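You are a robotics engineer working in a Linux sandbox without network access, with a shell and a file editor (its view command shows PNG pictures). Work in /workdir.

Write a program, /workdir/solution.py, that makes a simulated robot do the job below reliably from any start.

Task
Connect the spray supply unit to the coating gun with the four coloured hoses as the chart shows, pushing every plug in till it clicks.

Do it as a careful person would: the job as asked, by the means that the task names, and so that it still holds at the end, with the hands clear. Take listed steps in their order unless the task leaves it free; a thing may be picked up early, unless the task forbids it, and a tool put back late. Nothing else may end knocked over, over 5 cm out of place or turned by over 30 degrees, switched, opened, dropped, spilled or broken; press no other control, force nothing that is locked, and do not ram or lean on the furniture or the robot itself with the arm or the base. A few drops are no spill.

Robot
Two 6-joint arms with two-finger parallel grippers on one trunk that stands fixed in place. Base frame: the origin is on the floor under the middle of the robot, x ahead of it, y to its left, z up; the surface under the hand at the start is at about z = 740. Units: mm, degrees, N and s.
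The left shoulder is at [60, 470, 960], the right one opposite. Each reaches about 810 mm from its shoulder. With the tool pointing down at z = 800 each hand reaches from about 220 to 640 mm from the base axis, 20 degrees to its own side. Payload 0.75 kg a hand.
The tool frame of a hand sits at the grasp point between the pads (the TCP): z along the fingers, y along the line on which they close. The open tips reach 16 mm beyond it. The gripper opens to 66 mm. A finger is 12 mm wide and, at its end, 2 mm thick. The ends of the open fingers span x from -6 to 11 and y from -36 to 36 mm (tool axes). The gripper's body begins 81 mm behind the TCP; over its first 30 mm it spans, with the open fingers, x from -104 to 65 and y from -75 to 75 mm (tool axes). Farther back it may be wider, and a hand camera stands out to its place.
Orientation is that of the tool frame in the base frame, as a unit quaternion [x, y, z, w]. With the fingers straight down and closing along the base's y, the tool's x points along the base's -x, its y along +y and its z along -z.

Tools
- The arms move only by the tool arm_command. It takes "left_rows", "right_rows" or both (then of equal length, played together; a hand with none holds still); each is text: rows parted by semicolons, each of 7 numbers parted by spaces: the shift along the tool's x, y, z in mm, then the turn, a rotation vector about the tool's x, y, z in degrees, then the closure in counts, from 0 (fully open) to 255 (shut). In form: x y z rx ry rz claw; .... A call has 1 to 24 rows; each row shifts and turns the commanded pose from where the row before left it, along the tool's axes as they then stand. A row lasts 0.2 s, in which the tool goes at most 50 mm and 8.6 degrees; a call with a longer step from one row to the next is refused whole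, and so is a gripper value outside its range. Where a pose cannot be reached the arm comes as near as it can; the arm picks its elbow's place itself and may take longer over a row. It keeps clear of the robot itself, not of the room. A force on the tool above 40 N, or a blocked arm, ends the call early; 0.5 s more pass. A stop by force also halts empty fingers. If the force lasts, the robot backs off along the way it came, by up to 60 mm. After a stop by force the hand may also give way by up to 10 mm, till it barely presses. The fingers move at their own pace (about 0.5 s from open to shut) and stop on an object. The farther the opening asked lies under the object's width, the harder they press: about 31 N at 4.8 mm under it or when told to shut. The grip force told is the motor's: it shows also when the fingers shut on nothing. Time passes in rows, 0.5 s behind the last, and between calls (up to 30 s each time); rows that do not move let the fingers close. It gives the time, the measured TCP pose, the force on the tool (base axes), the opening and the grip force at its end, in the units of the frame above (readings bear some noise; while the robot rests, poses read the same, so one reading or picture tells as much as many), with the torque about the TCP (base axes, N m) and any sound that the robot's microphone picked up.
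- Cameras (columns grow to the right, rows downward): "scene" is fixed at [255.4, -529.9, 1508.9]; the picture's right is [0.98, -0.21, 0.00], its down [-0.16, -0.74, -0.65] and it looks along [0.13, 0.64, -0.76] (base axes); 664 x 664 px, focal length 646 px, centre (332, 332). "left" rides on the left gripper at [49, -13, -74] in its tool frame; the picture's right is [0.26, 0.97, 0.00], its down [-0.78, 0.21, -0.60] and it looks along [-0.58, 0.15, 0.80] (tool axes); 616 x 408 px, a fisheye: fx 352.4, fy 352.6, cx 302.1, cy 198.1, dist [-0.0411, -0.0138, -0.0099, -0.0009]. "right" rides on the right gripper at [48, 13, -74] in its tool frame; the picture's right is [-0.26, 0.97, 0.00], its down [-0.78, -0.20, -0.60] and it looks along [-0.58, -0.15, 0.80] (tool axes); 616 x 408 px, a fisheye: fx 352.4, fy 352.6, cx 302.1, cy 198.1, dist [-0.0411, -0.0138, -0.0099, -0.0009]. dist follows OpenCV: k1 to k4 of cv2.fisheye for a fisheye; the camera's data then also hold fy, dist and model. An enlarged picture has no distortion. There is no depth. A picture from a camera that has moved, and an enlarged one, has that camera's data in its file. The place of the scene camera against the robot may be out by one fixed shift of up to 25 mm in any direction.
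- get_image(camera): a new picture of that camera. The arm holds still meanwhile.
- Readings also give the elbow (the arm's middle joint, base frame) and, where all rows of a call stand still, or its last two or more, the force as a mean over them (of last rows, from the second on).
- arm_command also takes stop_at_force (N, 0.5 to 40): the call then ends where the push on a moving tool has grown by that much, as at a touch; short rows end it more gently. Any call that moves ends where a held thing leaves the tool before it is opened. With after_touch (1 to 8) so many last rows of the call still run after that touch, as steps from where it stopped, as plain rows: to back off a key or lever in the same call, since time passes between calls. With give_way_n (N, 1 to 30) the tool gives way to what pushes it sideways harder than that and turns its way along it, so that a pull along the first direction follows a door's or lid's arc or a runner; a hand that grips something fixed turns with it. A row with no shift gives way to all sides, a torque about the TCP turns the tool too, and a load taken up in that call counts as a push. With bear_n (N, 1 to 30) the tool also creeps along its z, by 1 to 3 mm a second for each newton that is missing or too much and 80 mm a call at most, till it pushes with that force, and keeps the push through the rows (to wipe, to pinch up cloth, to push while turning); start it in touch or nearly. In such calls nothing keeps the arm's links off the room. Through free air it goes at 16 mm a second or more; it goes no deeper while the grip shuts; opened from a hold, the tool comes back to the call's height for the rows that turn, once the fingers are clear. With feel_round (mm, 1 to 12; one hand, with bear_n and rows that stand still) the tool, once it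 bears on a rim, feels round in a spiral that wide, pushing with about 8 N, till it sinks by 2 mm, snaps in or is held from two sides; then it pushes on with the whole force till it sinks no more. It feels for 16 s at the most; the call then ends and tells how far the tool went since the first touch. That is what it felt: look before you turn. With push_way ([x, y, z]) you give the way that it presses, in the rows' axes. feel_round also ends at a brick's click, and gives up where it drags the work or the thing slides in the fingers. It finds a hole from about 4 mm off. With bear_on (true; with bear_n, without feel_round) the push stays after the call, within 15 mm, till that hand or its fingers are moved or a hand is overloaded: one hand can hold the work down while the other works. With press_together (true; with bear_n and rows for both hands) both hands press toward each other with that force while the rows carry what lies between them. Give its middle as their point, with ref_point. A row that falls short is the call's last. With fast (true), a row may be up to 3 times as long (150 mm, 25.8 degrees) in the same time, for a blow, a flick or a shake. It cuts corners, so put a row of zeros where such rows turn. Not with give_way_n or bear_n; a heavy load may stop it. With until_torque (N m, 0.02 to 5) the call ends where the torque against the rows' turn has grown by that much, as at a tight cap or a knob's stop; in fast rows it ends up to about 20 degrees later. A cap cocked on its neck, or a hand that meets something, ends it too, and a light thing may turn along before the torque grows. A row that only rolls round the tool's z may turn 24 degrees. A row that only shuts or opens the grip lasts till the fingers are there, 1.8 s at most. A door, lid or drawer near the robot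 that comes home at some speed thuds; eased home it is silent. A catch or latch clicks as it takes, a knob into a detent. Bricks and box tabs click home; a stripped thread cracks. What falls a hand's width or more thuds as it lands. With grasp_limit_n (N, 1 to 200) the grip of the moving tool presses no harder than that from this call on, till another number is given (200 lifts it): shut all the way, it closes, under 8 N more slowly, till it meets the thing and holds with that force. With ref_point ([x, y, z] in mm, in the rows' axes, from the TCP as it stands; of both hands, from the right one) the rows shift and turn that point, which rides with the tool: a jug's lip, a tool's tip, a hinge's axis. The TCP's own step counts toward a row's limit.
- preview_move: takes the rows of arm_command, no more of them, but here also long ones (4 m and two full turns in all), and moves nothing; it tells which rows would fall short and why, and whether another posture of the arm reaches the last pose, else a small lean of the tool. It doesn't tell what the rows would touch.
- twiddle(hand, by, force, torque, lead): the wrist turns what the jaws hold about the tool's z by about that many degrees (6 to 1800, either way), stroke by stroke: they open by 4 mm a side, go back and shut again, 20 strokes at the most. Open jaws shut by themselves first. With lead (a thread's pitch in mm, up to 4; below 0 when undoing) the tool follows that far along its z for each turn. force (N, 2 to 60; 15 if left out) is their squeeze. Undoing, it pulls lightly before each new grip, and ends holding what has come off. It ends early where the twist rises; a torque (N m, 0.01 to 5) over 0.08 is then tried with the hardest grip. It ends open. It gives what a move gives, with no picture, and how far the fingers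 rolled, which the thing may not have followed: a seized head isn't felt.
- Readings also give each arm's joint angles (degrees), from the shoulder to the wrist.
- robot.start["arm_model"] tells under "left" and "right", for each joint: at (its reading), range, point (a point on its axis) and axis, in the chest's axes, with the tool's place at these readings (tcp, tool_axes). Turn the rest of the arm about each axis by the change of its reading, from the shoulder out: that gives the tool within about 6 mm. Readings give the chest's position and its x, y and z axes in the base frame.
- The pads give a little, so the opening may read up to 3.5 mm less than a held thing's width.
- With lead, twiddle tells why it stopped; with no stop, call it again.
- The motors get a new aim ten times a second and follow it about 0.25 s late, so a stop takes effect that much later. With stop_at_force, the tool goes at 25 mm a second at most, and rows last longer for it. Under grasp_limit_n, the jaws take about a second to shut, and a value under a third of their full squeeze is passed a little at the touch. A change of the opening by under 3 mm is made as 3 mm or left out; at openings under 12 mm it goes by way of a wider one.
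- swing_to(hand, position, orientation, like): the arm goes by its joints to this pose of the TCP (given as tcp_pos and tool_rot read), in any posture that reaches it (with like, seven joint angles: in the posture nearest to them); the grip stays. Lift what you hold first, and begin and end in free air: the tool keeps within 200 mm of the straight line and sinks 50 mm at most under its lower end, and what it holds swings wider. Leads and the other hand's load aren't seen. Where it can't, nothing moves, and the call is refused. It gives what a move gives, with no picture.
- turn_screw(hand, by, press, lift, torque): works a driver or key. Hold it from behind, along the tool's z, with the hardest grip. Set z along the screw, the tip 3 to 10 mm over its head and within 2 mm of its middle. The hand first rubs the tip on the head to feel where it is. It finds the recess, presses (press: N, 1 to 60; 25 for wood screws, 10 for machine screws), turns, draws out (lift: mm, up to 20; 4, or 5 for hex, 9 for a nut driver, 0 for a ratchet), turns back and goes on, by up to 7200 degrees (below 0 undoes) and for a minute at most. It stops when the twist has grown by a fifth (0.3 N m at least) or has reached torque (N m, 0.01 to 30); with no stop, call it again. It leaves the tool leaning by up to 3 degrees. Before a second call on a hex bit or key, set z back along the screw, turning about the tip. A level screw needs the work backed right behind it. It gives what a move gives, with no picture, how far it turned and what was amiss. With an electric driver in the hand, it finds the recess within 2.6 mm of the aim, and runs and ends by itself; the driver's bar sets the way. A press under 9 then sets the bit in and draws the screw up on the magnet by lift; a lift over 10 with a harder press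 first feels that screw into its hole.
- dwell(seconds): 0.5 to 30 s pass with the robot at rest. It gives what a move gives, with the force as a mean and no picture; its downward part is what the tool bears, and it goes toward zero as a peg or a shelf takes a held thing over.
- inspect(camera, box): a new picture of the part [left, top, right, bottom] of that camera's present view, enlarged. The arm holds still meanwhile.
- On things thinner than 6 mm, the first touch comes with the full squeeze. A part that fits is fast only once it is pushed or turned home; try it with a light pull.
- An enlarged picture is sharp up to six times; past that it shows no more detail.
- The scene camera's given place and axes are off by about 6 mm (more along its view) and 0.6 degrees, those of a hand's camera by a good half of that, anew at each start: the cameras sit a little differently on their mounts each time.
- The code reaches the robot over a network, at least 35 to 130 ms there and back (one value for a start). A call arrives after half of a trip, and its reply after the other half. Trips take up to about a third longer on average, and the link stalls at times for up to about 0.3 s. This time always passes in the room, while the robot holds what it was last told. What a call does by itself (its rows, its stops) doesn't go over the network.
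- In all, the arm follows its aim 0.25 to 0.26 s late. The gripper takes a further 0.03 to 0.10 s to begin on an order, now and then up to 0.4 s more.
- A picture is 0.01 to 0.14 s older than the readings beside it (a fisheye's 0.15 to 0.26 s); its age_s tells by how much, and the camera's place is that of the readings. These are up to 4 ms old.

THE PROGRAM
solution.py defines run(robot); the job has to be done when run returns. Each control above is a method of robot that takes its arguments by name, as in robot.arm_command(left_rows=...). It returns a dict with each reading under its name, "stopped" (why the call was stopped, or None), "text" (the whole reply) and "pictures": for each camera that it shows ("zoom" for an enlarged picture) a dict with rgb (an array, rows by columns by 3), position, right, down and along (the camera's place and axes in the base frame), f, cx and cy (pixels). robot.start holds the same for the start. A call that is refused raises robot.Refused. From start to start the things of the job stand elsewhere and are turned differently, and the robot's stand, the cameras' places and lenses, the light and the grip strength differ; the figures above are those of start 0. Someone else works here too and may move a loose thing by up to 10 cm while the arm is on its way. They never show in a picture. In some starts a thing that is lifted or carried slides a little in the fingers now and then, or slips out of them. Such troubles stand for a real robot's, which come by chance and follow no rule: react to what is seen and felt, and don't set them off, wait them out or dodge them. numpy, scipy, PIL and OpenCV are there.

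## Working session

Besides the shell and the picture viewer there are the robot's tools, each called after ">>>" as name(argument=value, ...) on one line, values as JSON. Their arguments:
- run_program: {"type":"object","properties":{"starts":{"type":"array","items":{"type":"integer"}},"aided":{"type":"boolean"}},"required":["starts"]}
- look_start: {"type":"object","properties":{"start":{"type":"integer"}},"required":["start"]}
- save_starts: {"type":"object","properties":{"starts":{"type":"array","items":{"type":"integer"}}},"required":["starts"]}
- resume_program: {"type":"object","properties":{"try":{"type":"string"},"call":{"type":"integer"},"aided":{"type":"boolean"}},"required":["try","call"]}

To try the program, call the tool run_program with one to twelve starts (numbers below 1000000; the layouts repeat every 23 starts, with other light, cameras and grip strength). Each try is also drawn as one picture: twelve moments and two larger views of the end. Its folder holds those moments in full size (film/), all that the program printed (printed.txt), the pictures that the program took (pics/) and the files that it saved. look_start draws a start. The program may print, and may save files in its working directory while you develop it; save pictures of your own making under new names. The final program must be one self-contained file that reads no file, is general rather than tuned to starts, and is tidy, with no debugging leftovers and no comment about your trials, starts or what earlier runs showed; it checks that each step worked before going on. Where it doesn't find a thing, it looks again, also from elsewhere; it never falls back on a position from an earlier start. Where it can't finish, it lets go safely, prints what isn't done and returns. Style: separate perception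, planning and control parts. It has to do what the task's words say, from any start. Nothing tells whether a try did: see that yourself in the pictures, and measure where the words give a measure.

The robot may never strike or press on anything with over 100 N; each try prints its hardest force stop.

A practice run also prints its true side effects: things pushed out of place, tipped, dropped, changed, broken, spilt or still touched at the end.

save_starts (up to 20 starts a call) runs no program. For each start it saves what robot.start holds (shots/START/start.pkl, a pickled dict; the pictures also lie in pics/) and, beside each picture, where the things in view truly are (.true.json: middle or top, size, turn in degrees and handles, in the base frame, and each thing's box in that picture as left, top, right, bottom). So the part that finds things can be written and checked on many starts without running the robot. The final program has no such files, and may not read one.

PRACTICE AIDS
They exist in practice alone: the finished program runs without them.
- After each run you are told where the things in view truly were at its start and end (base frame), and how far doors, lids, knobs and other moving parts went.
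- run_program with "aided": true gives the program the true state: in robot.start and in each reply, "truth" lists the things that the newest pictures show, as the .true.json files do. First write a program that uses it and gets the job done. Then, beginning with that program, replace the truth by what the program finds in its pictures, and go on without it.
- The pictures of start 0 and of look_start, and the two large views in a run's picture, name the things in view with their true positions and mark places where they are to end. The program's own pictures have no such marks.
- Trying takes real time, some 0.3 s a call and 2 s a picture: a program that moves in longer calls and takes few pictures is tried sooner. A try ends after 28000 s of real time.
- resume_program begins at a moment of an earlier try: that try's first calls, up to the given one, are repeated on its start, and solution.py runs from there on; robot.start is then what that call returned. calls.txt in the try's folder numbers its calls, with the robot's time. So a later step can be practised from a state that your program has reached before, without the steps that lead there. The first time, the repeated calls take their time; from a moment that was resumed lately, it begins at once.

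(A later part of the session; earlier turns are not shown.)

View /workdir/tmp/scenes0.png

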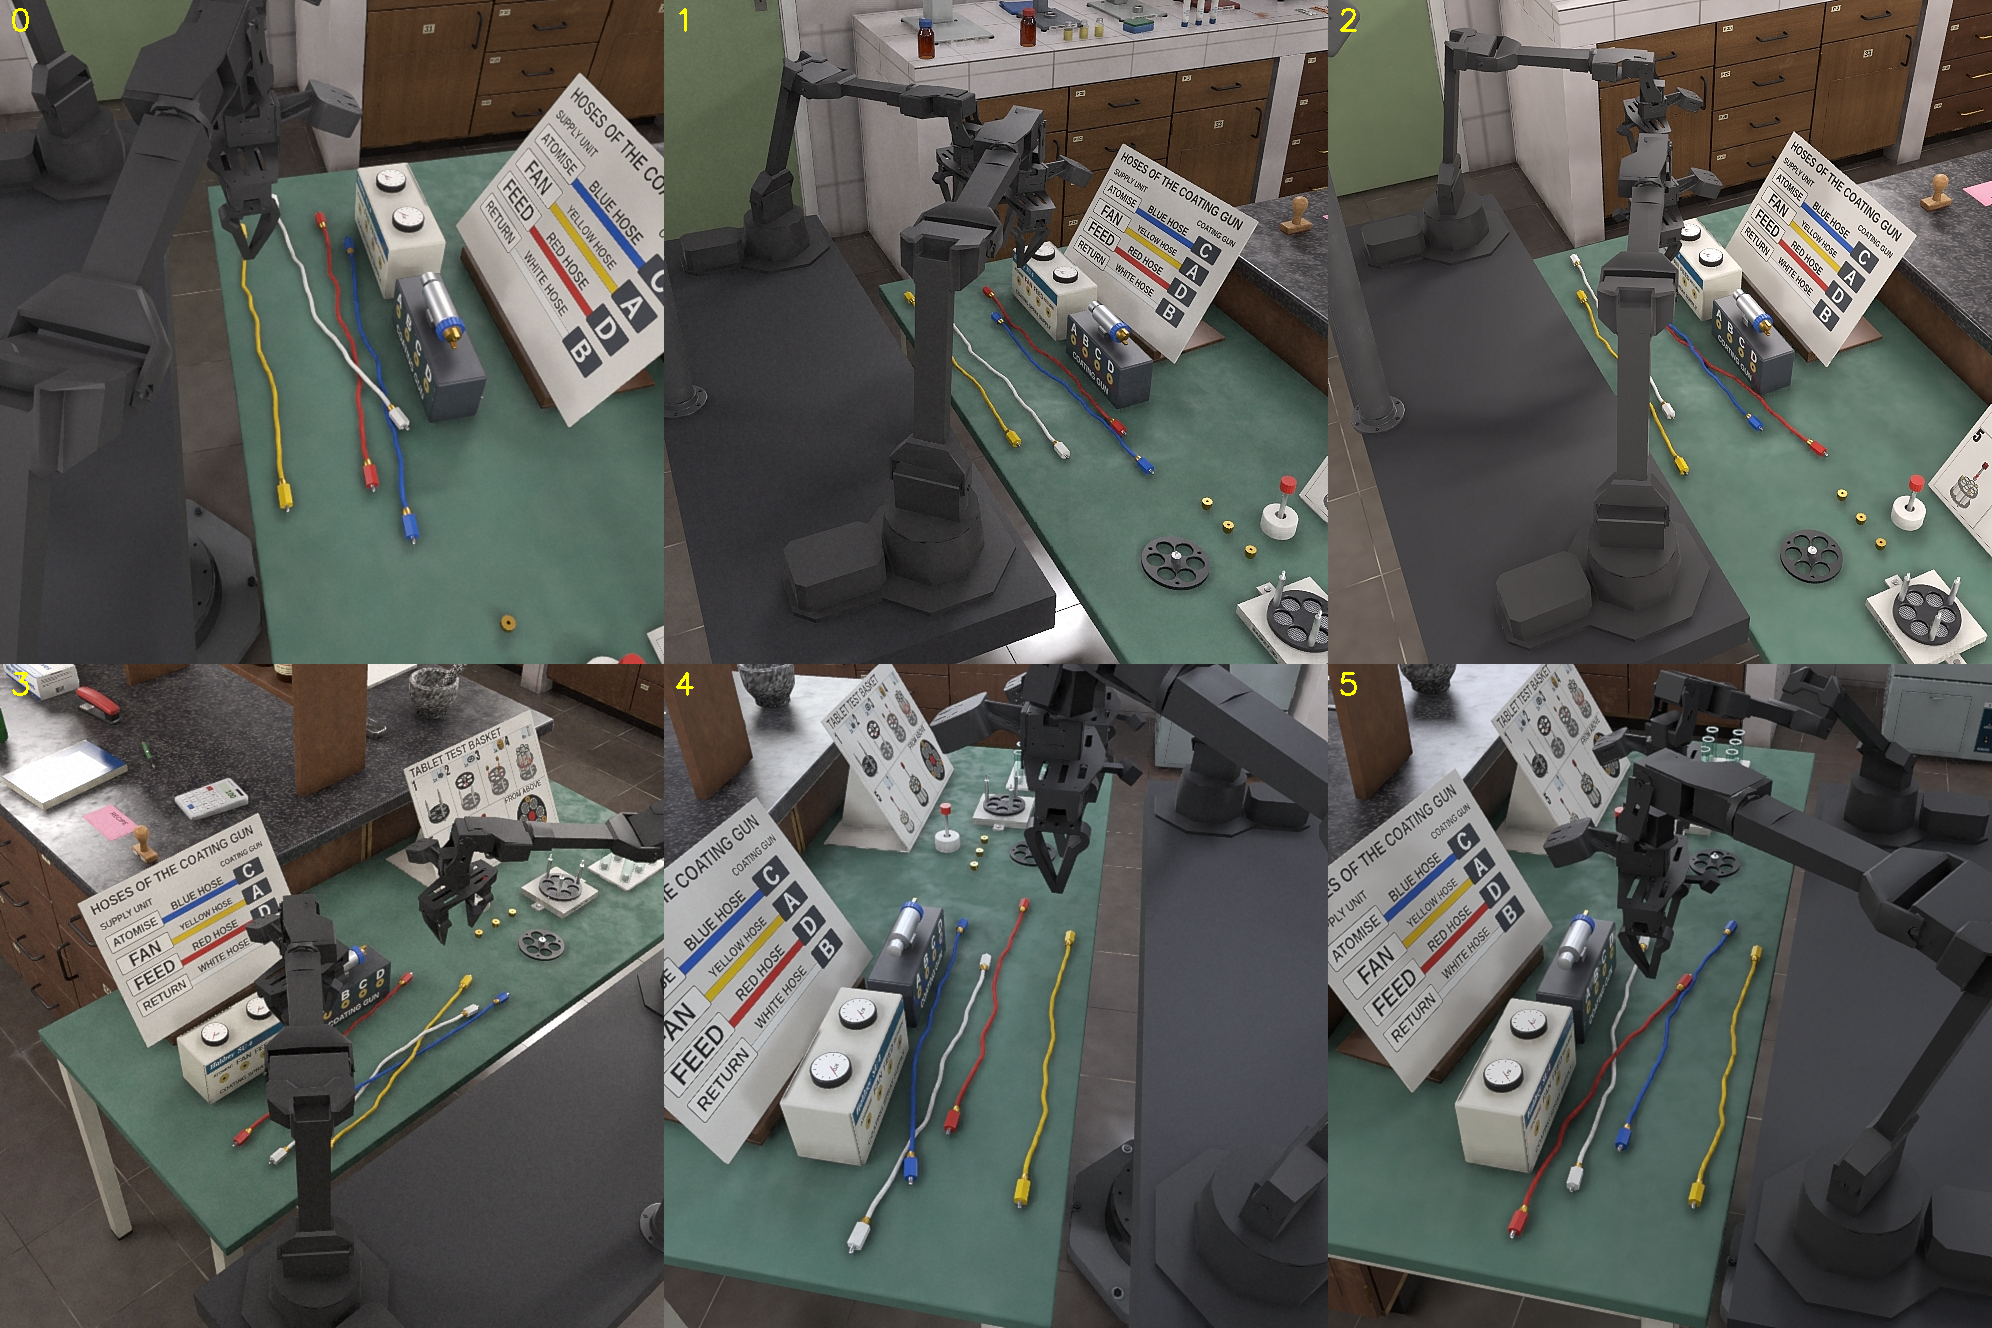

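View /workdir/tmp/scenes1.png

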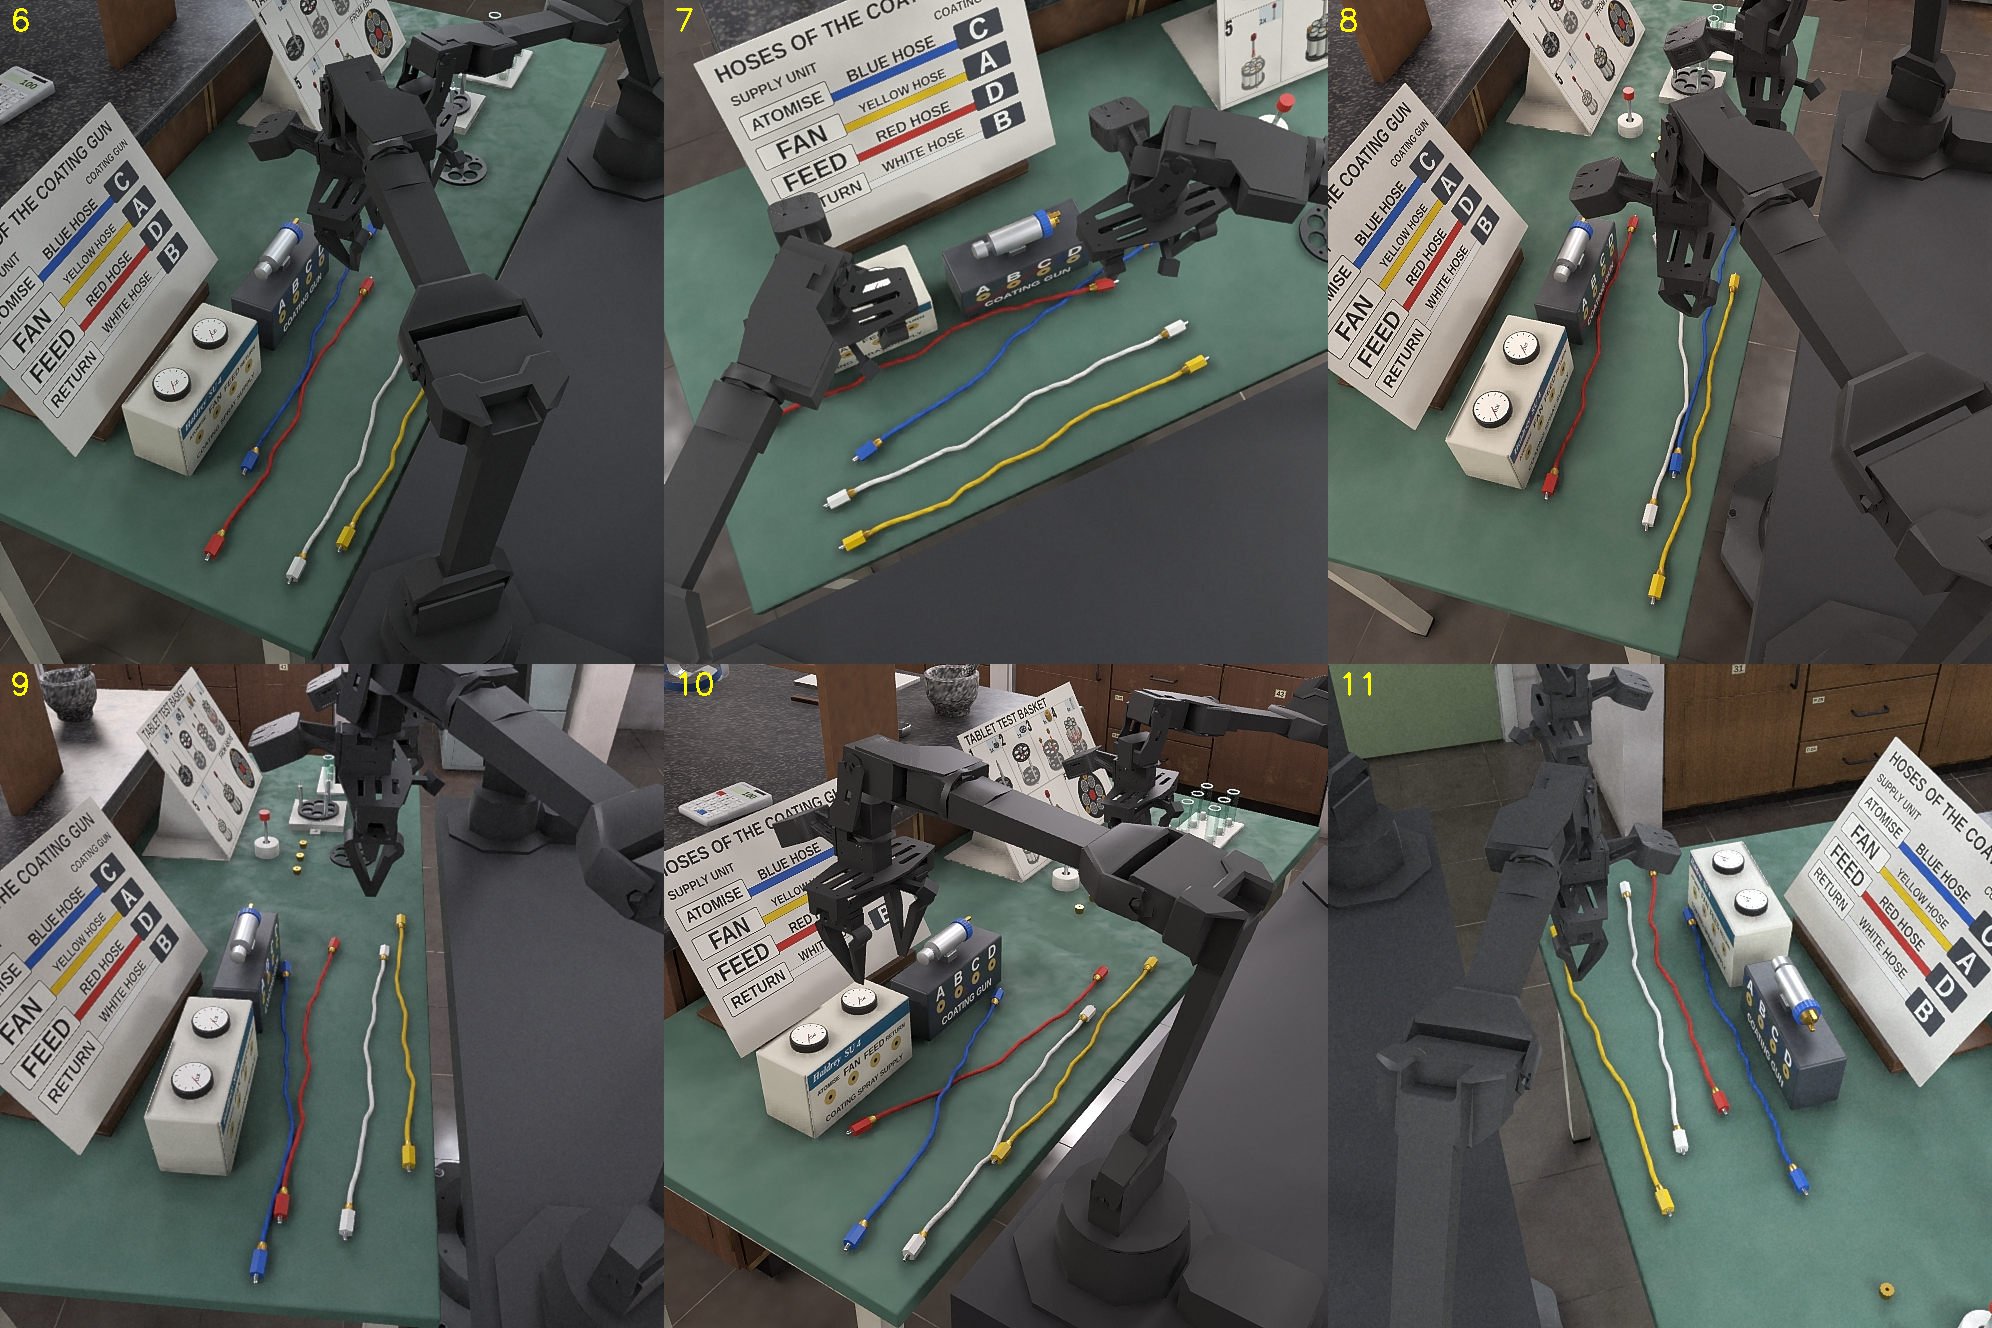

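View /workdir/tmp/scenes2.png

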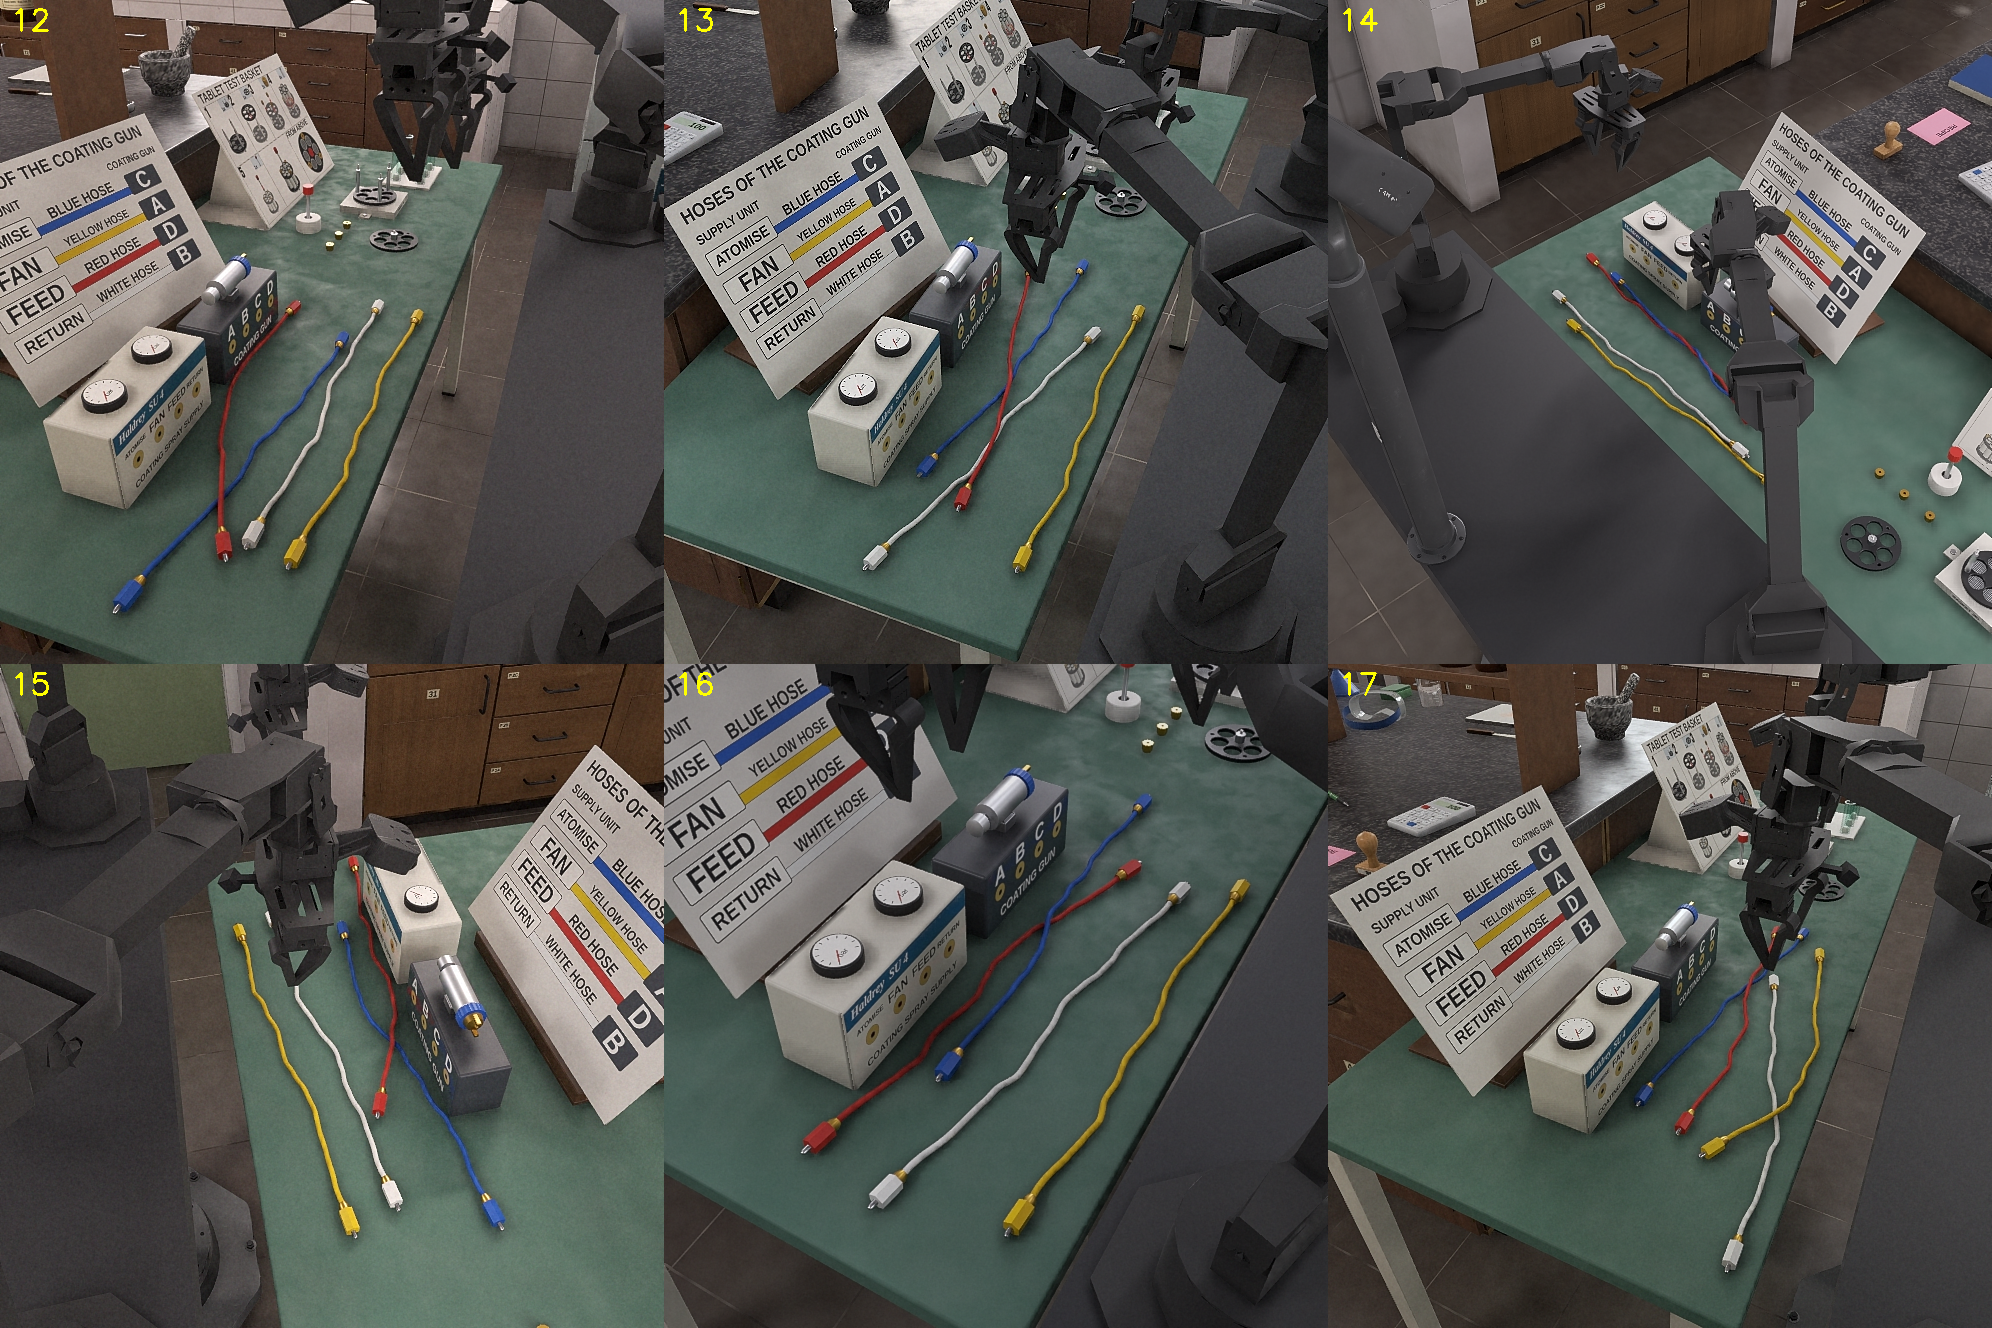

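View /workdir/tmp/scenes3.png

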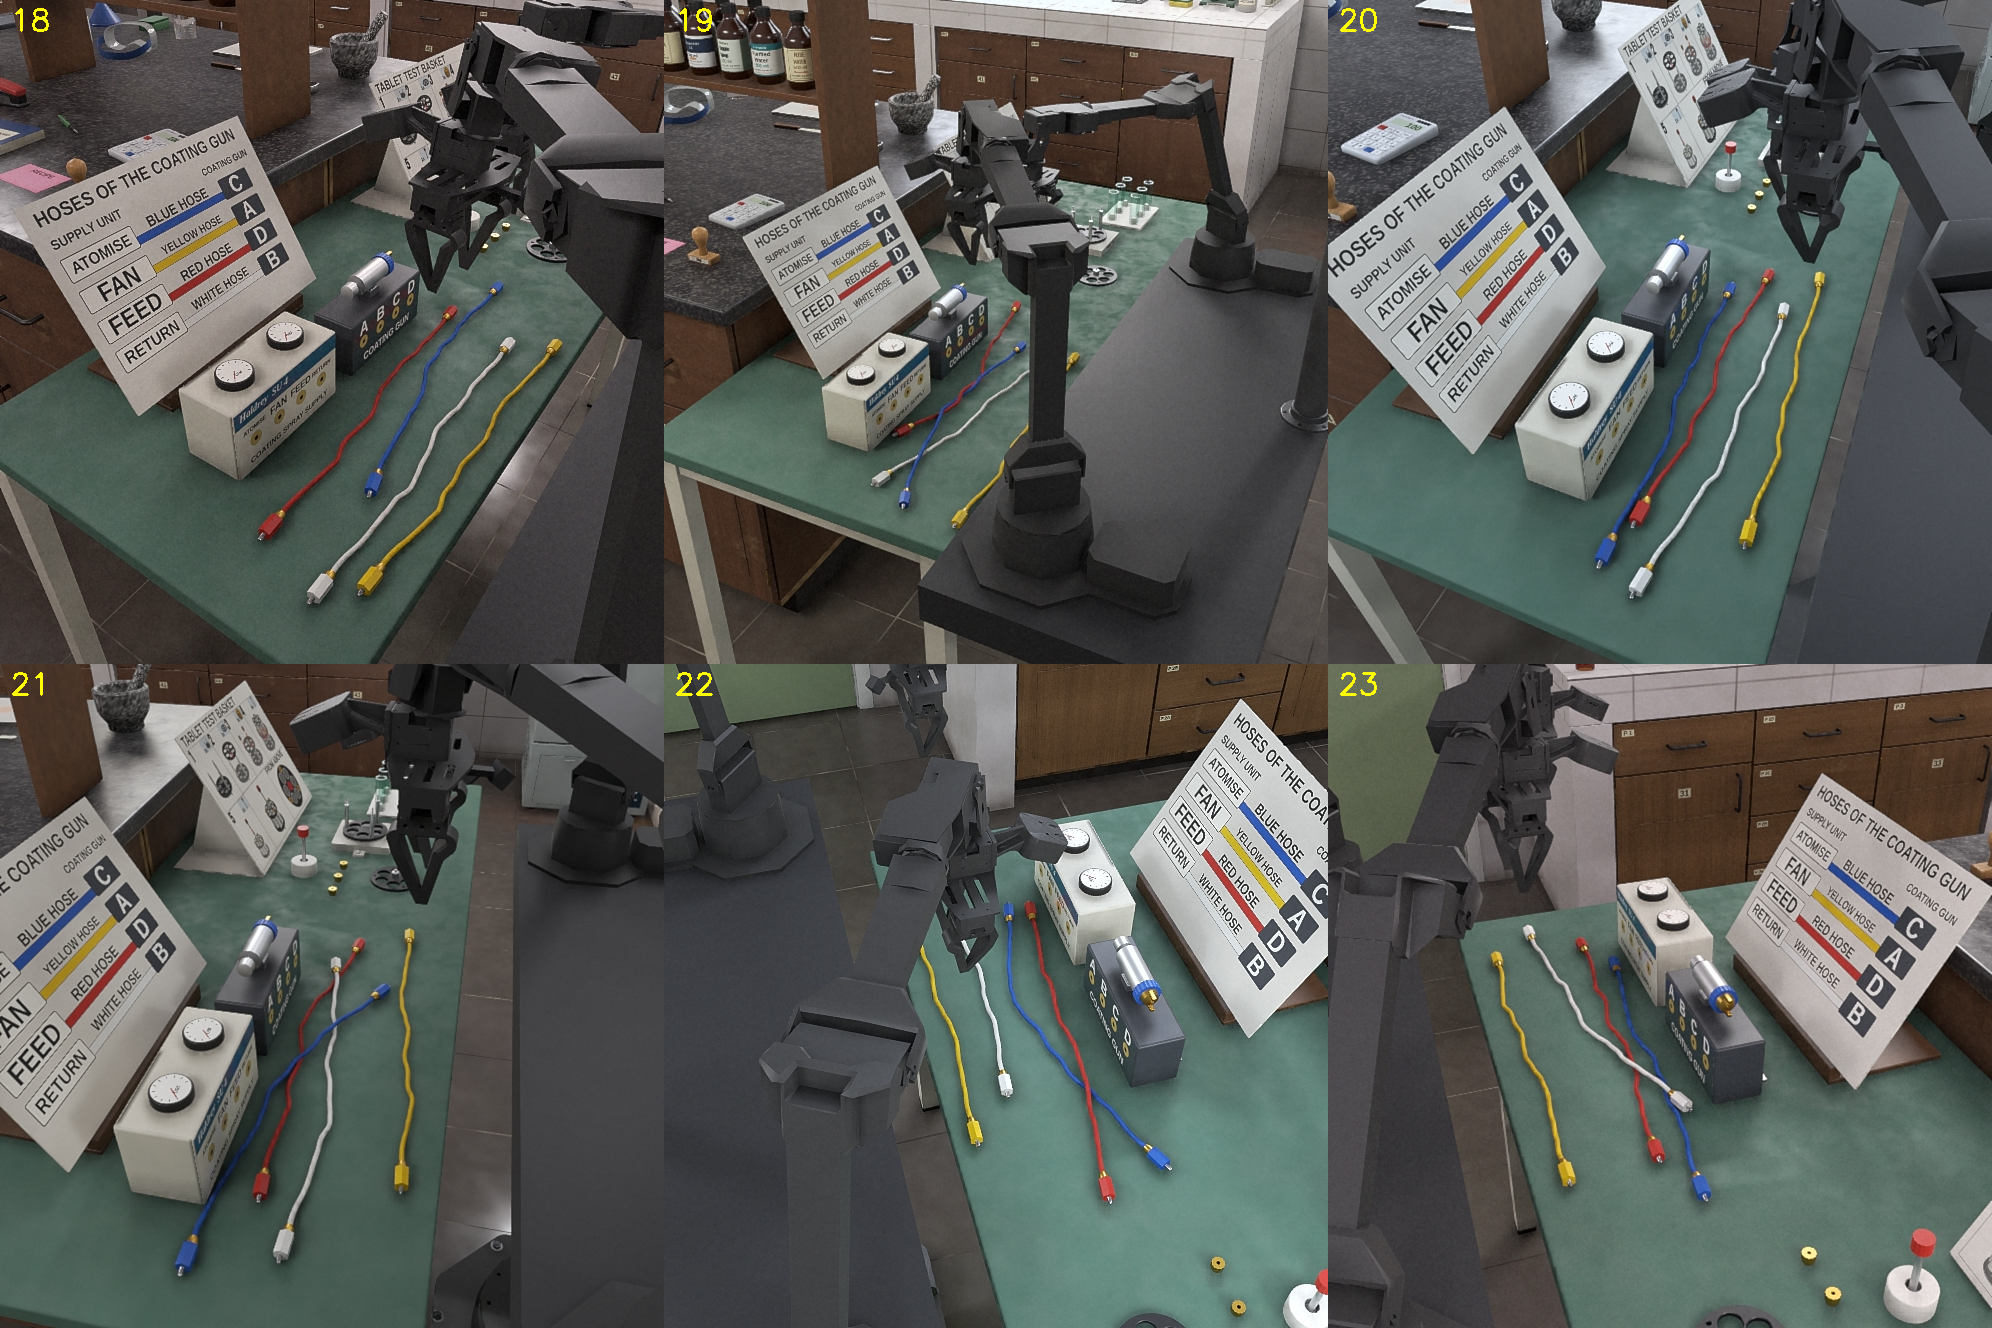

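```bash
cd /workdir; python3 -c "
import json,pickle
for s in range(25):
    th={}
    for c in ['scene','left','right']:
        for t in json.load(open(f'shots/{s}/pics/000_{c}.true.json'))['things']:
            if 'plug' in t['name'] or 'hose' not in t['name']: th[(t['name'],tuple(t['centre']))]=t
    d=pickle.load(open(f'shots/{s}/start.pkl','rb'))
    print(s,' | '.join(f\"{k[0][0]} {k[1][0]:.0f},{k[1][1]:.0f},{k[1][2]:.0f} y{t.get('yaw'):.0f} t{t.get('tilt')}\" for k,t in sorted(th.items(),key=lambda kv:(kv[0][0],-kv[0][1][1]))))
print(set(t['name'] for s in range(25) for c in ['scene','left','right'] for t in json.load(open(f'shots/{s}/pics/000_{c}.true.json'))['things']))
for s in range(0,25,3):
    d=pickle.load(open(f'shots/{s}/start.pkl','rb'))
    print(s,d['left_tcp_pos'],d['right_tcp_pos'],d['chest position'],[ (round(p['f']),round(p['cx']),round(p['cy']),p['rgb'].shape) for p in d['pictures'].values()],d['pictures']['left']['dist'])
"
```

```text
0 b 479,273,747 y-5 t90 | b 439,-240,747 y176 t90 | r 444,348,747 y2 t90 | r 408,-164,747 y177 t90 | w 369,415,748 y-178 t94 | w 468,-86,748 y19 t90 | y 302,345,747 y-1 t90 | y 296,-169,747 y179 t90
1 b 433,157,747 y4 t90 | b 471,-355,747 y-175 t90 | r 458,262,747 y2 t90 | r 481,-251,747 y-177 t90 | w 343,248,747 y2 t90 | w 363,-265,747 y-178 t90 | y 294,307,747 y1 t90 | y 301,-206,747 y-179 t90
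2 b 404,300,747 y0 t90 | b 413,-213,747 y-172 t90 | r 375,188,747 y9 t90 | r 482,-314,747 y-164 t90 | w 295,395,747 y-1 t90 | w 282,-119,747 y179 t90 | y 261,265,747 y-2 t90 | y 246,-248,747 y178 t90
3 b 385,255,748 y-7 t91 | b 344,-256,748 y-177 t88 | b 512,-370,746 y90 t0 | r 407,353,747 y12 t90 | r 512,-149,747 y-168 t90 | w 334,328,747 y6 t90 | w 361,-183,748 y175 t87 | y 292,257,747 y10 t90 | y 425,-238,748 y-163 t90
4 b 447,396,748 y-164 t89 | b 493,-114,747 y-2 t90 | r 413,315,747 y-2 t90 | r 391,-198,747 y178 t90 | w 482,492,747 y-7 t90 | w 432,-19,747 y-179 t90 | y 306,402,747 y-1 t90 | y 296,-111,747 y179 t90
5 b 355,321,747 y-1 t90 | b 289,-187,747 y167 t90 | b 462,-320,746 y90 t0 | r 446,480,748 y1 t88 | r 338,-21,748 y168 t92 | w 399,399,747 y3 t90 | w 426,-113,747 y-177 t90 | y 244,391,747 y-1 t90 | y 236,-123,747 y179 t90
6 b 393,297,747 y4 t90 | b 431,-215,747 y-176 t90 | r 373,429,747 y1 t90 | r 384,-85,747 y-179 t90 | w 265,415,747 y1 t90 | w 275,-99,747 y-179 t90 | y 227,350,747 y0 t90 | y 229,-164,747 y-180 t90
7 b 336,245,747 y13 t90 | b 454,-254,747 y-168 t90 | b 462,-420,746 y90 t0 | r 430,359,747 y6 t90 | r 418,-153,748 y171 t86 | w 291,301,747 y3 t90 | w 316,-212,747 y-177 t90 | y 234,301,747 y3 t90 | y 258,-212,747 y-177 t90
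8 b 313,212,747 y4 t90 | b 321,-302,747 y-179 t90 | r 474,285,747 y3 t90 | r 503,-228,747 y-177 t90 | w 329,293,747 y1 t90 | w 446,-197,747 y-148 t90 | y 297,379,747 y0 t90 | y 297,-135,747 y-178 t90
9 b 402,409,747 y-1 t90 | b 442,-101,747 y-172 t90 | r 387,338,747 y0 t90 | r 366,-174,747 y172 t90 | w 308,352,747 y-4 t90 | w 277,-161,747 y176 t90 | y 236,256,747 y1 t90 | y 248,-257,747 y-179 t90
10 b 355,548,747 y10 t90 | b 484,51,747 y-162 t90 | b 512,-270,746 y90 t0 | r 470,402,747 y-15 t90 | r 377,-100,747 y-175 t90 | w 288,522,747 y7 t90 | w 341,11,747 y-178 t90 | y 287,340,747 y4 t90 | y 321,-172,747 y-175 t90
11 b 547,308,747 y-3 t90 | b 524,-206,747 y-178 t90 | r 525,445,747 y-14 t90 | r 471,-62,747 y-179 t90 | w 465,402,747 y-7 t90 | w 400,-107,747 y173 t90 | y 331,326,747 y3 t90 | y 354,-187,747 y-177 t90
12 b 490,450,747 y-5 t90 | b 434,-61,747 y-178 t90 | r 428,362,748 y32 t89 | r 542,-126,747 y173 t90 | w 404,337,747 y1 t90 | w 409,-176,747 y-179 t90 | y 351,346,747 y-1 t90 | y 339,-167,747 y179 t90
13 b 460,296,747 y-7 t90 | b 404,-214,747 y-179 t90 | r 393,329,748 y6 t91 | r 484,-176,748 y-170 t90 | w 455,452,747 y-14 t90 | w 334,-47,747 y166 t90 | y 289,387,747 y-1 t90 | y 282,-126,747 y179 t90
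14 b 403,349,748 y-1 t89 | b 374,-160,747 y-178 t90 | b 462,-320,746 y90 t0 | r 398,428,747 y-3 t90 | r 366,-82,748 y168 t86 | w 279,382,747 y3 t90 | w 309,-131,747 y-177 t90 | y 255,297,747 y5 t90 | y 302,-214,747 y-175 t90
15 b 454,172,747 y-3 t90 | b 512,-335,747 y-173 t90 | r 513,337,747 y-5 t90 | r 424,-163,748 y156 t87 | w 347,223,747 y6 t90 | w 405,-287,747 y-174 t90 | y 291,203,747 y6 t90 | y 348,-308,747 y-174 t90
16 b 394,332,747 y2 t90 | b 410,-180,747 y179 t90 | r 451,462,747 y-8 t90 | r 367,-41,747 y164 t90 | w 366,479,747 y-8 t90 | w 298,-30,747 y172 t90 | y 254,444,747 y-2 t90 | y 237,-69,747 y178 t90
17 b 402,-550,752 y-90 t0 | b 474,162,747 y0 t90 | b 388,-345,747 y174 t90 | b 512,-470,746 y90 t0 | r 404,183,747 y-3 t90 | r 435,-328,747 y-175 t90 | w 284,329,747 y2 t90 | w 392,-169,747 y-161 t90 | y 355,205,748 y-29 t87 | y 342,-287,747 y-165 t90
18 b 367,212,747 y15 t90 | b 430,-296,747 y-179 t90 | r 430,333,747 y3 t90 | r 461,-179,747 y-177 t90 | w 336,365,747 y1 t90 | w 346,-148,747 y-179 t90 | y 298,328,747 y-2 t90 | y 284,-186,747 y178 t90
19 b 336,383,748 y23 t89 | b 371,-120,748 y177 t87 | r 435,229,748 y-19 t90 | r 452,-272,748 y-170 t90 | w 398,356,747 y-12 t90 | w 297,-147,747 y169 t90 | y 236,385,747 y2 t90 | y 256,-128,747 y-178 t90
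20 b 407,304,747 y2 t90 | b 423,-209,747 y-178 t90 | r 391,243,747 y-2 t90 | r 373,-270,747 y178 t90 | w 355,322,747 y-7 t90 | w 325,-190,747 y-174 t90 | y 262,219,747 y3 t90 | y 289,-295,747 y-172 t90
21 b 502,367,747 y2 t90 | b 373,-122,748 y153 t87 | r 451,266,747 y6 t90 | r 430,-242,747 y172 t90 | w 407,333,747 y-1 t90 | w 455,-177,748 y-167 t88 | y 297,223,747 y6 t90 | y 349,-288,747 y-174 t90
22 b 442,277,747 y-14 t90 | b 500,-216,747 y-157 t90 | r 477,271,748 y-6 t88 | r 421,-240,748 y176 t92 | w 394,457,747 y-10 t90 | w 343,-52,747 y174 t90 | y 298,398,747 y-2 t90 | y 283,-115,747 y178 t90
23 b 479,273,747 y-5 t90 | b 439,-240,747 y176 t90 | r 444,348,747 y2 t90 | r 408,-164,747 y177 t90 | w 369,415,748 y-178 t94 | w 468,-86,748 y19 t90 | y 302,345,747 y-1 t90 | y 296,-169,747 y179 t90
24 b 433,157,747 y4 t90 | b 471,-355,747 y-175 t90 | r 458,262,747 y2 t90 | r 481,-251,747 y-177 t90 | w 343,248,747 y2 t90 | w 363,-265,747 y-178 t90 | y 294,307,747 y1 t90 | y 301,-206,747 y-179 t90
{'white hose plug', 'hose chart', 'yellow hose plug', 'red spray hose', 'red hose plug', 'blue spray hose', 'white spray hose', 'brass basket nut', 'basket top plate', 'blue hose plug', 'yellow spray hose'}
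0 [320.5, 269.5, 1063.5] [289.1, -23.3, 1069.7] [0.1, 0.0, 960.0] [(646, 332, 332, (664, 664, 3)), (352, 302, 198, (408, 616, 3)), (352, 302, 198, (408, 616, 3))] [-0.0411 -0.0138 -0.0099 -0.0009]
3 [330.2, 256.8, 1056.7] [343.2, -85.2, 1025.8] [-0.0, -0.1, 960.1] [(912, 332, 332, (664, 664, 3)), (352, 302, 198, (408, 616, 3)), (352, 302, 198, (408, 616, 3))] [-0.0411 -0.0138 -0.0099 -0.0009]
6 [282.7, 214.3, 1121.1] [289.8, -10.3, 1025.6] [-0.1, -0.3, 959.9] [(912, 332, 332, (664, 664, 3)), (352, 302, 198, (408, 616, 3)), (352, 302, 198, (408, 616, 3))] [-0.0411 -0.0138 -0.0099 -0.0009]
9 [308.8, 174.6, 1114.1] [276.4, -87.6, 1085.6] [-0.2, 0.3, 959.9] [(651, 332, 332, (664, 664, 3)), (352, 302, 198, (408, 616, 3)), (352, 302, 198, (408, 616, 3))] [-0.0411 -0.0138 -0.0099 -0.0009]
12 [276.7, 221.2, 1155.1] [286.1, -50.1, 1072.2] [0.1, 0.1, 960.1] [(687, 332, 332, (664, 664, 3)), (352, 302, 198, (408, 616, 3)), (352, 302, 198, (408, 616, 3))] [-0.0411 -0.0138 -0.0099 -0.0009]
15 [371.2, 194.2, 1027.7] [323.8, -143.8, 1027.1] [-0.1, -0.1, 960.0] [(699, 332, 332, (664, 664, 3)), (352, 302, 198, (408, 616, 3)), (352, 302, 198, (408, 616, 3))] [-0.0411 -0.0138 -0.0099 -0.0009]
18 [314.9, 162.8, 1049.9] [343.2, -85.7, 1026.1] [-0.1, -0.1, 960.1] [(670, 332, 332, (664, 664, 3)), (352, 302, 198, (408, 616, 3)), (352, 302, 198, (408, 616, 3))] [-0.0411 -0.0138 -0.0099 -0.0009]
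21 [302.8, 184.8, 1120.4] [334.5, -116.0, 1026.8] [0.0, -0.0, 960.0] [(698, 332, 332, (664, 664, 3)), (352, 302, 198, (408, 616, 3)), (352, 302, 198, (408, 616, 3))] [-0.0411 -0.0138 -0.0099 -0.0009]
24 [313.1, 166.8, 1069.8] [324.0, -142.7, 1027.5] [-0.1, -0.0, 959.9] [(912, 332, 332, (664, 664, 3)), (352, 302, 198, (408, 616, 3)), (352, 302, 198, (408, 616, 3))] [-0.0411 -0.0138 -0.0099 -0.0009]
```

```bash
cd /workdir; mkdir -p dev; cat > solution.py <<'EOF'
import numpy as np, pickle, os, time
from scipy.spatial.transform import Rotation as Rot

def tool_rot(yaw, pitch):
    down = np.diag([-1.0, 1.0, -1.0])
    return Rot.from_euler('z', yaw, degrees=True).as_matrix() @ Rot.from_euler('y', -pitch, degrees=True).as_matrix() @ down

class Arm:
    def __init__(s, robot, side):
        s.r, s.side = robot, side
        s.p = np.array(robot.start[side + '_tcp_pos']); s.R = Rot.from_quat(robot.start[side + '_tool_rot']).as_matrix(); s.claw = 0
    def go(s, p, R, step=40, still=2, **kw):
        p = np.array(p, float)
        rv = Rot.from_matrix(s.R.T @ R).as_rotvec()
        n = max(1, int(np.ceil(max(np.linalg.norm(p - s.p) / step, np.degrees(np.linalg.norm(rv)) / 8))))
        rows = []; Rk = s.R
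        for k in range(n):
            d = Rk.T @ (p - s.p) / n
            rows.append(' '.join('%.3f' % v for v in [*d, *np.degrees(rv / n)]) + ' %d' % s.claw)
            Rk = Rk @ Rot.from_rotvec(rv / n).as_matrix()
        rows += ['0 0 0 0 0 0 %d' % s.claw] * still
        t = time.time()
        rep = s.r.arm_command(**{s.side + '_rows': ';'.join(rows)}, **kw)
        s.p, s.R = p, R
        pm = np.array(rep[s.side + '_tcp_pos']); Rm = Rot.from_quat(rep[s.side + '_tool_rot']).as_matrix()
        print('go', s.side, p, 'err', np.round(pm - p, 1), np.round(Rot.from_matrix(Rm @ R.T).as_rotvec(degrees=True), 1), rep[s.side + '_force'], rep[s.side+'_joint angles'], rep['t'], 'real %.1f' % (time.time() - t), list(rep['pictures']))
        return rep

def run(robot):
    print(os.getcwd(), os.listdir('.'), [a for a in dir(robot) if not a.startswith('_')])
    L, R = Arm(robot, 'left'), Arm(robot, 'right')
    rep = L.go([380, 250, 900], tool_rot(0, 30)); print(rep['text']); print(rep.keys())
    t=time.time(); r = robot.get_image(camera='left'); print(r['text'], time.time()-t)
    rep = R.go([380, -20, 900], tool_rot(0, 30))
    robot.get_image(camera='right')
    L.go([400, 240, 830], tool_rot(0, 30))
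    robot.get_image(camera='left')
    t=time.time(); r = robot.inspect(camera='left', box=[150, 50, 450, 350]); print(r['text'], time.time()-t, {k:(v if k!='rgb' else v.shape) for k,v in r['pictures']['zoom'].items()})
    R.go([400, 0, 830], tool_rot(0, 30))
    robot.get_image(camera='right')
    r = robot.inspect(camera='right', box=[150, 50, 450, 350])
    r = robot.inspect(camera='scene', box=[330, 150, 500, 420])
    print({k:(v if k!='rgb' else v.shape) for k,v in r['pictures']['zoom'].items()})
    R.go([400, -100, 900], tool_rot(0, 30))
    R.go([400, -240, 850], tool_rot(-90, 30))
    robot.get_image(camera='right')
    R.go([439, -230, 790], tool_rot(-90, 30))
    robot.get_image(camera='right')
    r = robot.inspect(camera='right', box=[200, 20, 400, 220])
    r = robot.preview_move(left_rows='0 400 0 0 0 0 0'); print(r['text'], r.keys())
    robot.get_image(camera='scene')
    open('out.txt','w').write('x')
EOF
```

```text
(no output)
```

>>> run_program(starts=[0], aided=true)

```text
start 0: the program ran to its end; ended at 15 s after 19 calls; force stops 0; side effects: none; picture: runs/004_start0/film.png
truly, at the start (base frame, mm): blue spray hose middle [459.0, 17.0, 744.0]; blue hose plug middle [479.0, 273.0, 747.0], turned -5.0 degrees; blue hose plug middle [439.0, -240.0, 747.0], turned 176.0 degrees; yellow spray hose middle [299.0, 88.0, 744.0]; yellow hose plug middle [302.0, 345.0, 747.0], turned -1.0 degrees; yellow hose plug middle [296.0, -169.0, 747.0], turned 179.0 degrees; red spray hose middle [431.0, 92.0, 744.0]; red hose plug middle [444.0, 348.0, 747.0], turned 2.0 degrees; red hose plug middle [408.0, -164.0, 747.0], turned 177.0 degrees; white spray hose middle [401.0, 160.0, 746.0]; white hose plug middle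 [369.0, 415.0, 748.0], turned -178.0 degrees; white hose plug middle [468.0, -86.0, 748.0], turned 19.0 degrees
truly, at the end (base frame, mm): blue spray hose middle [459.0, 17.0, 744.0]; blue hose plug middle [479.0, 273.0, 747.0], turned -5.0 degrees; blue hose plug middle [439.0, -240.0, 747.0], turned 176.0 degrees; yellow spray hose middle [299.0, 88.0, 744.0]; yellow hose plug middle [302.0, 345.0, 747.0], turned -1.0 degrees; yellow hose plug middle [296.0, -169.0, 747.0], turned 179.0 degrees; red spray hose middle [431.0, 92.0, 744.0]; red hose plug middle [444.0, 348.0, 747.0], turned 2.0 degrees; red hose plug middle [408.0, -164.0, 747.0], turned 177.0 degrees; white spray hose middle [401.0, 160.0, 746.0]; white hose plug middle [369.0, 415.0, 748.0], turned -178.0 degrees; white hose plug middle [468.0, -86.0, 748.0], turned 19.0 degrees; brass basket nut middle [512.0, -370.0, 746.0], turned 90.0 degrees; brass basket nut middle [512.0, -425.0, 746.0], turned 90.0 degrees; basket top plate middle [402.0, -450.0, 752.0], turned -90.0 degrees; basket hanger rod middle [587.0, -450.0, 790.0], turned 90.0 degrees
right_tcp_pos: [289.3, -22.9, 1069.4]
right_tool_rot: [0.0, 1.0, -0.005, -0.003]
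right_force: [5.9, 11.0, 8.7]
right_mean force: [5.56, 11.36, 7.75]
right_moment: [-0.3, 0.23, 0.01]
right_opening: 66.1
right_gripper_force: 0.1
right_joint angles: [62.8, 35.2, 0.0, 35.7, 0.0, 109.8, 62.7]
right_elbow: [161.1, -273.0, 1171.0]
left joints allow a turn about the tool's z of: [240.0, -100.0]
chest position: [0.1, 0.0, 960.0]
chest axes: [[1.0, 0.0, 0.0], [0.0, 1.0, 0.0], [0.0, 0.0, 1.0]]
dict_keys(['stopped', 'text', 't', 'left_tcp_pos', 'left_tool_rot', 'left_force', 'left_mean force', 'left_moment', 'left_opening', 'left_gripper_force', 'left_joint angles', 'left_elbow', 'right_tcp_pos', 'right_tool_rot', 'right_force', 'right_mean force', 'right_moment', 'right_opening', 'right_gripper_force', 'right_joint angles', 'right_elbow', "left joints allow a turn about the tool's z of", 'chest position', 'chest axes', 'truth', 'pictures'])
taken 2.487140417098999
go right [380. -20. 900.] err [-0.2  3.  11.4] [ 1.1 -0.1  0. ] [1.8, 4.8, 4.8] [63.9, 33.6, 0.0, 74.4, -30.5, 60.7, 76.6] 4.1 real 1.7 []
go left [400. 240. 830.] err [-2.2  0.9  1.4] [-0.2 -0.  -0.1] [-10.0, 7.8, 5.4] [43.8, 15.3, 0.0, 124.6, -50.6, 26.4, 87.1] 5.6 real 1.2 []
1.75 times; it has an f, cx and cy of its own 1.7544329166412354 {'position': array([318.8, 229.1, 871.4]), 'right': array([-0.2198,  0.9669, -0.1295]), 'down': array([0.3743, 0.2062, 0.9041]), 'along': array([ 0.9009,  0.1503, -0.4072]), 'f': 618.0, 'cx': 313.0, 'cy': 303.1, 'age_s': 0.156, 'rgb': (616, 616, 3)}
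go right [400.   0. 830.] err [-3.7  0.2  4.3] [0.2 0.2 0.2] [-10.8, -19.6, 4.5] [63.2, 44.5, 0.0, 70.1, -32.4, 55.4, 79.5] 7.2 real 1.1 []
{'position': array([ 255.4, -529.9, 1508.9]), 'right': array([ 0.9784, -0.2065,  0.    ]), 'down': array([-0.1567, -0.7422, -0.6516]), 'along': array([ 0.1346,  0.6375, -0.7586]), 'f': 1588.3, 'cx': 127.9, 'cy': 447.6, 'age_s': 0.035, 'rgb': (664, 664, 3)}
go right [ 400. -100.  900.] err [ -1.6   0.5 -11.7] [-0.8  0.8  0. ] [10.3, 17.9, -4.1] [57.1, 25.0, 0.0, 93.7, -32.9, 50.0, 75.8] 9.3 real 1.3 []
go right [ 400. -240.  850.] err [-1.   3.   4.7] [0.8 0.  0.2] [-14.6, -13.6, 0.6] [44.3, 33.1, 0.0, 86.9, -20.7, 81.8, 141.0] 12.6 real 2.5 []
go right [ 439. -230.  790.] err [-2.2  1.   5.1] [ 0.6  0.5 -0.3] [-15.1, -12.7, 4.3] [41.9, 45.1, 0.0, 77.2, -21.4, 79.4, 140.1] 14.1 real 1.2 []
every row is in reach dict_keys(['stopped', 'text', 'every row is in reach', 'truth', 'pictures'])
```

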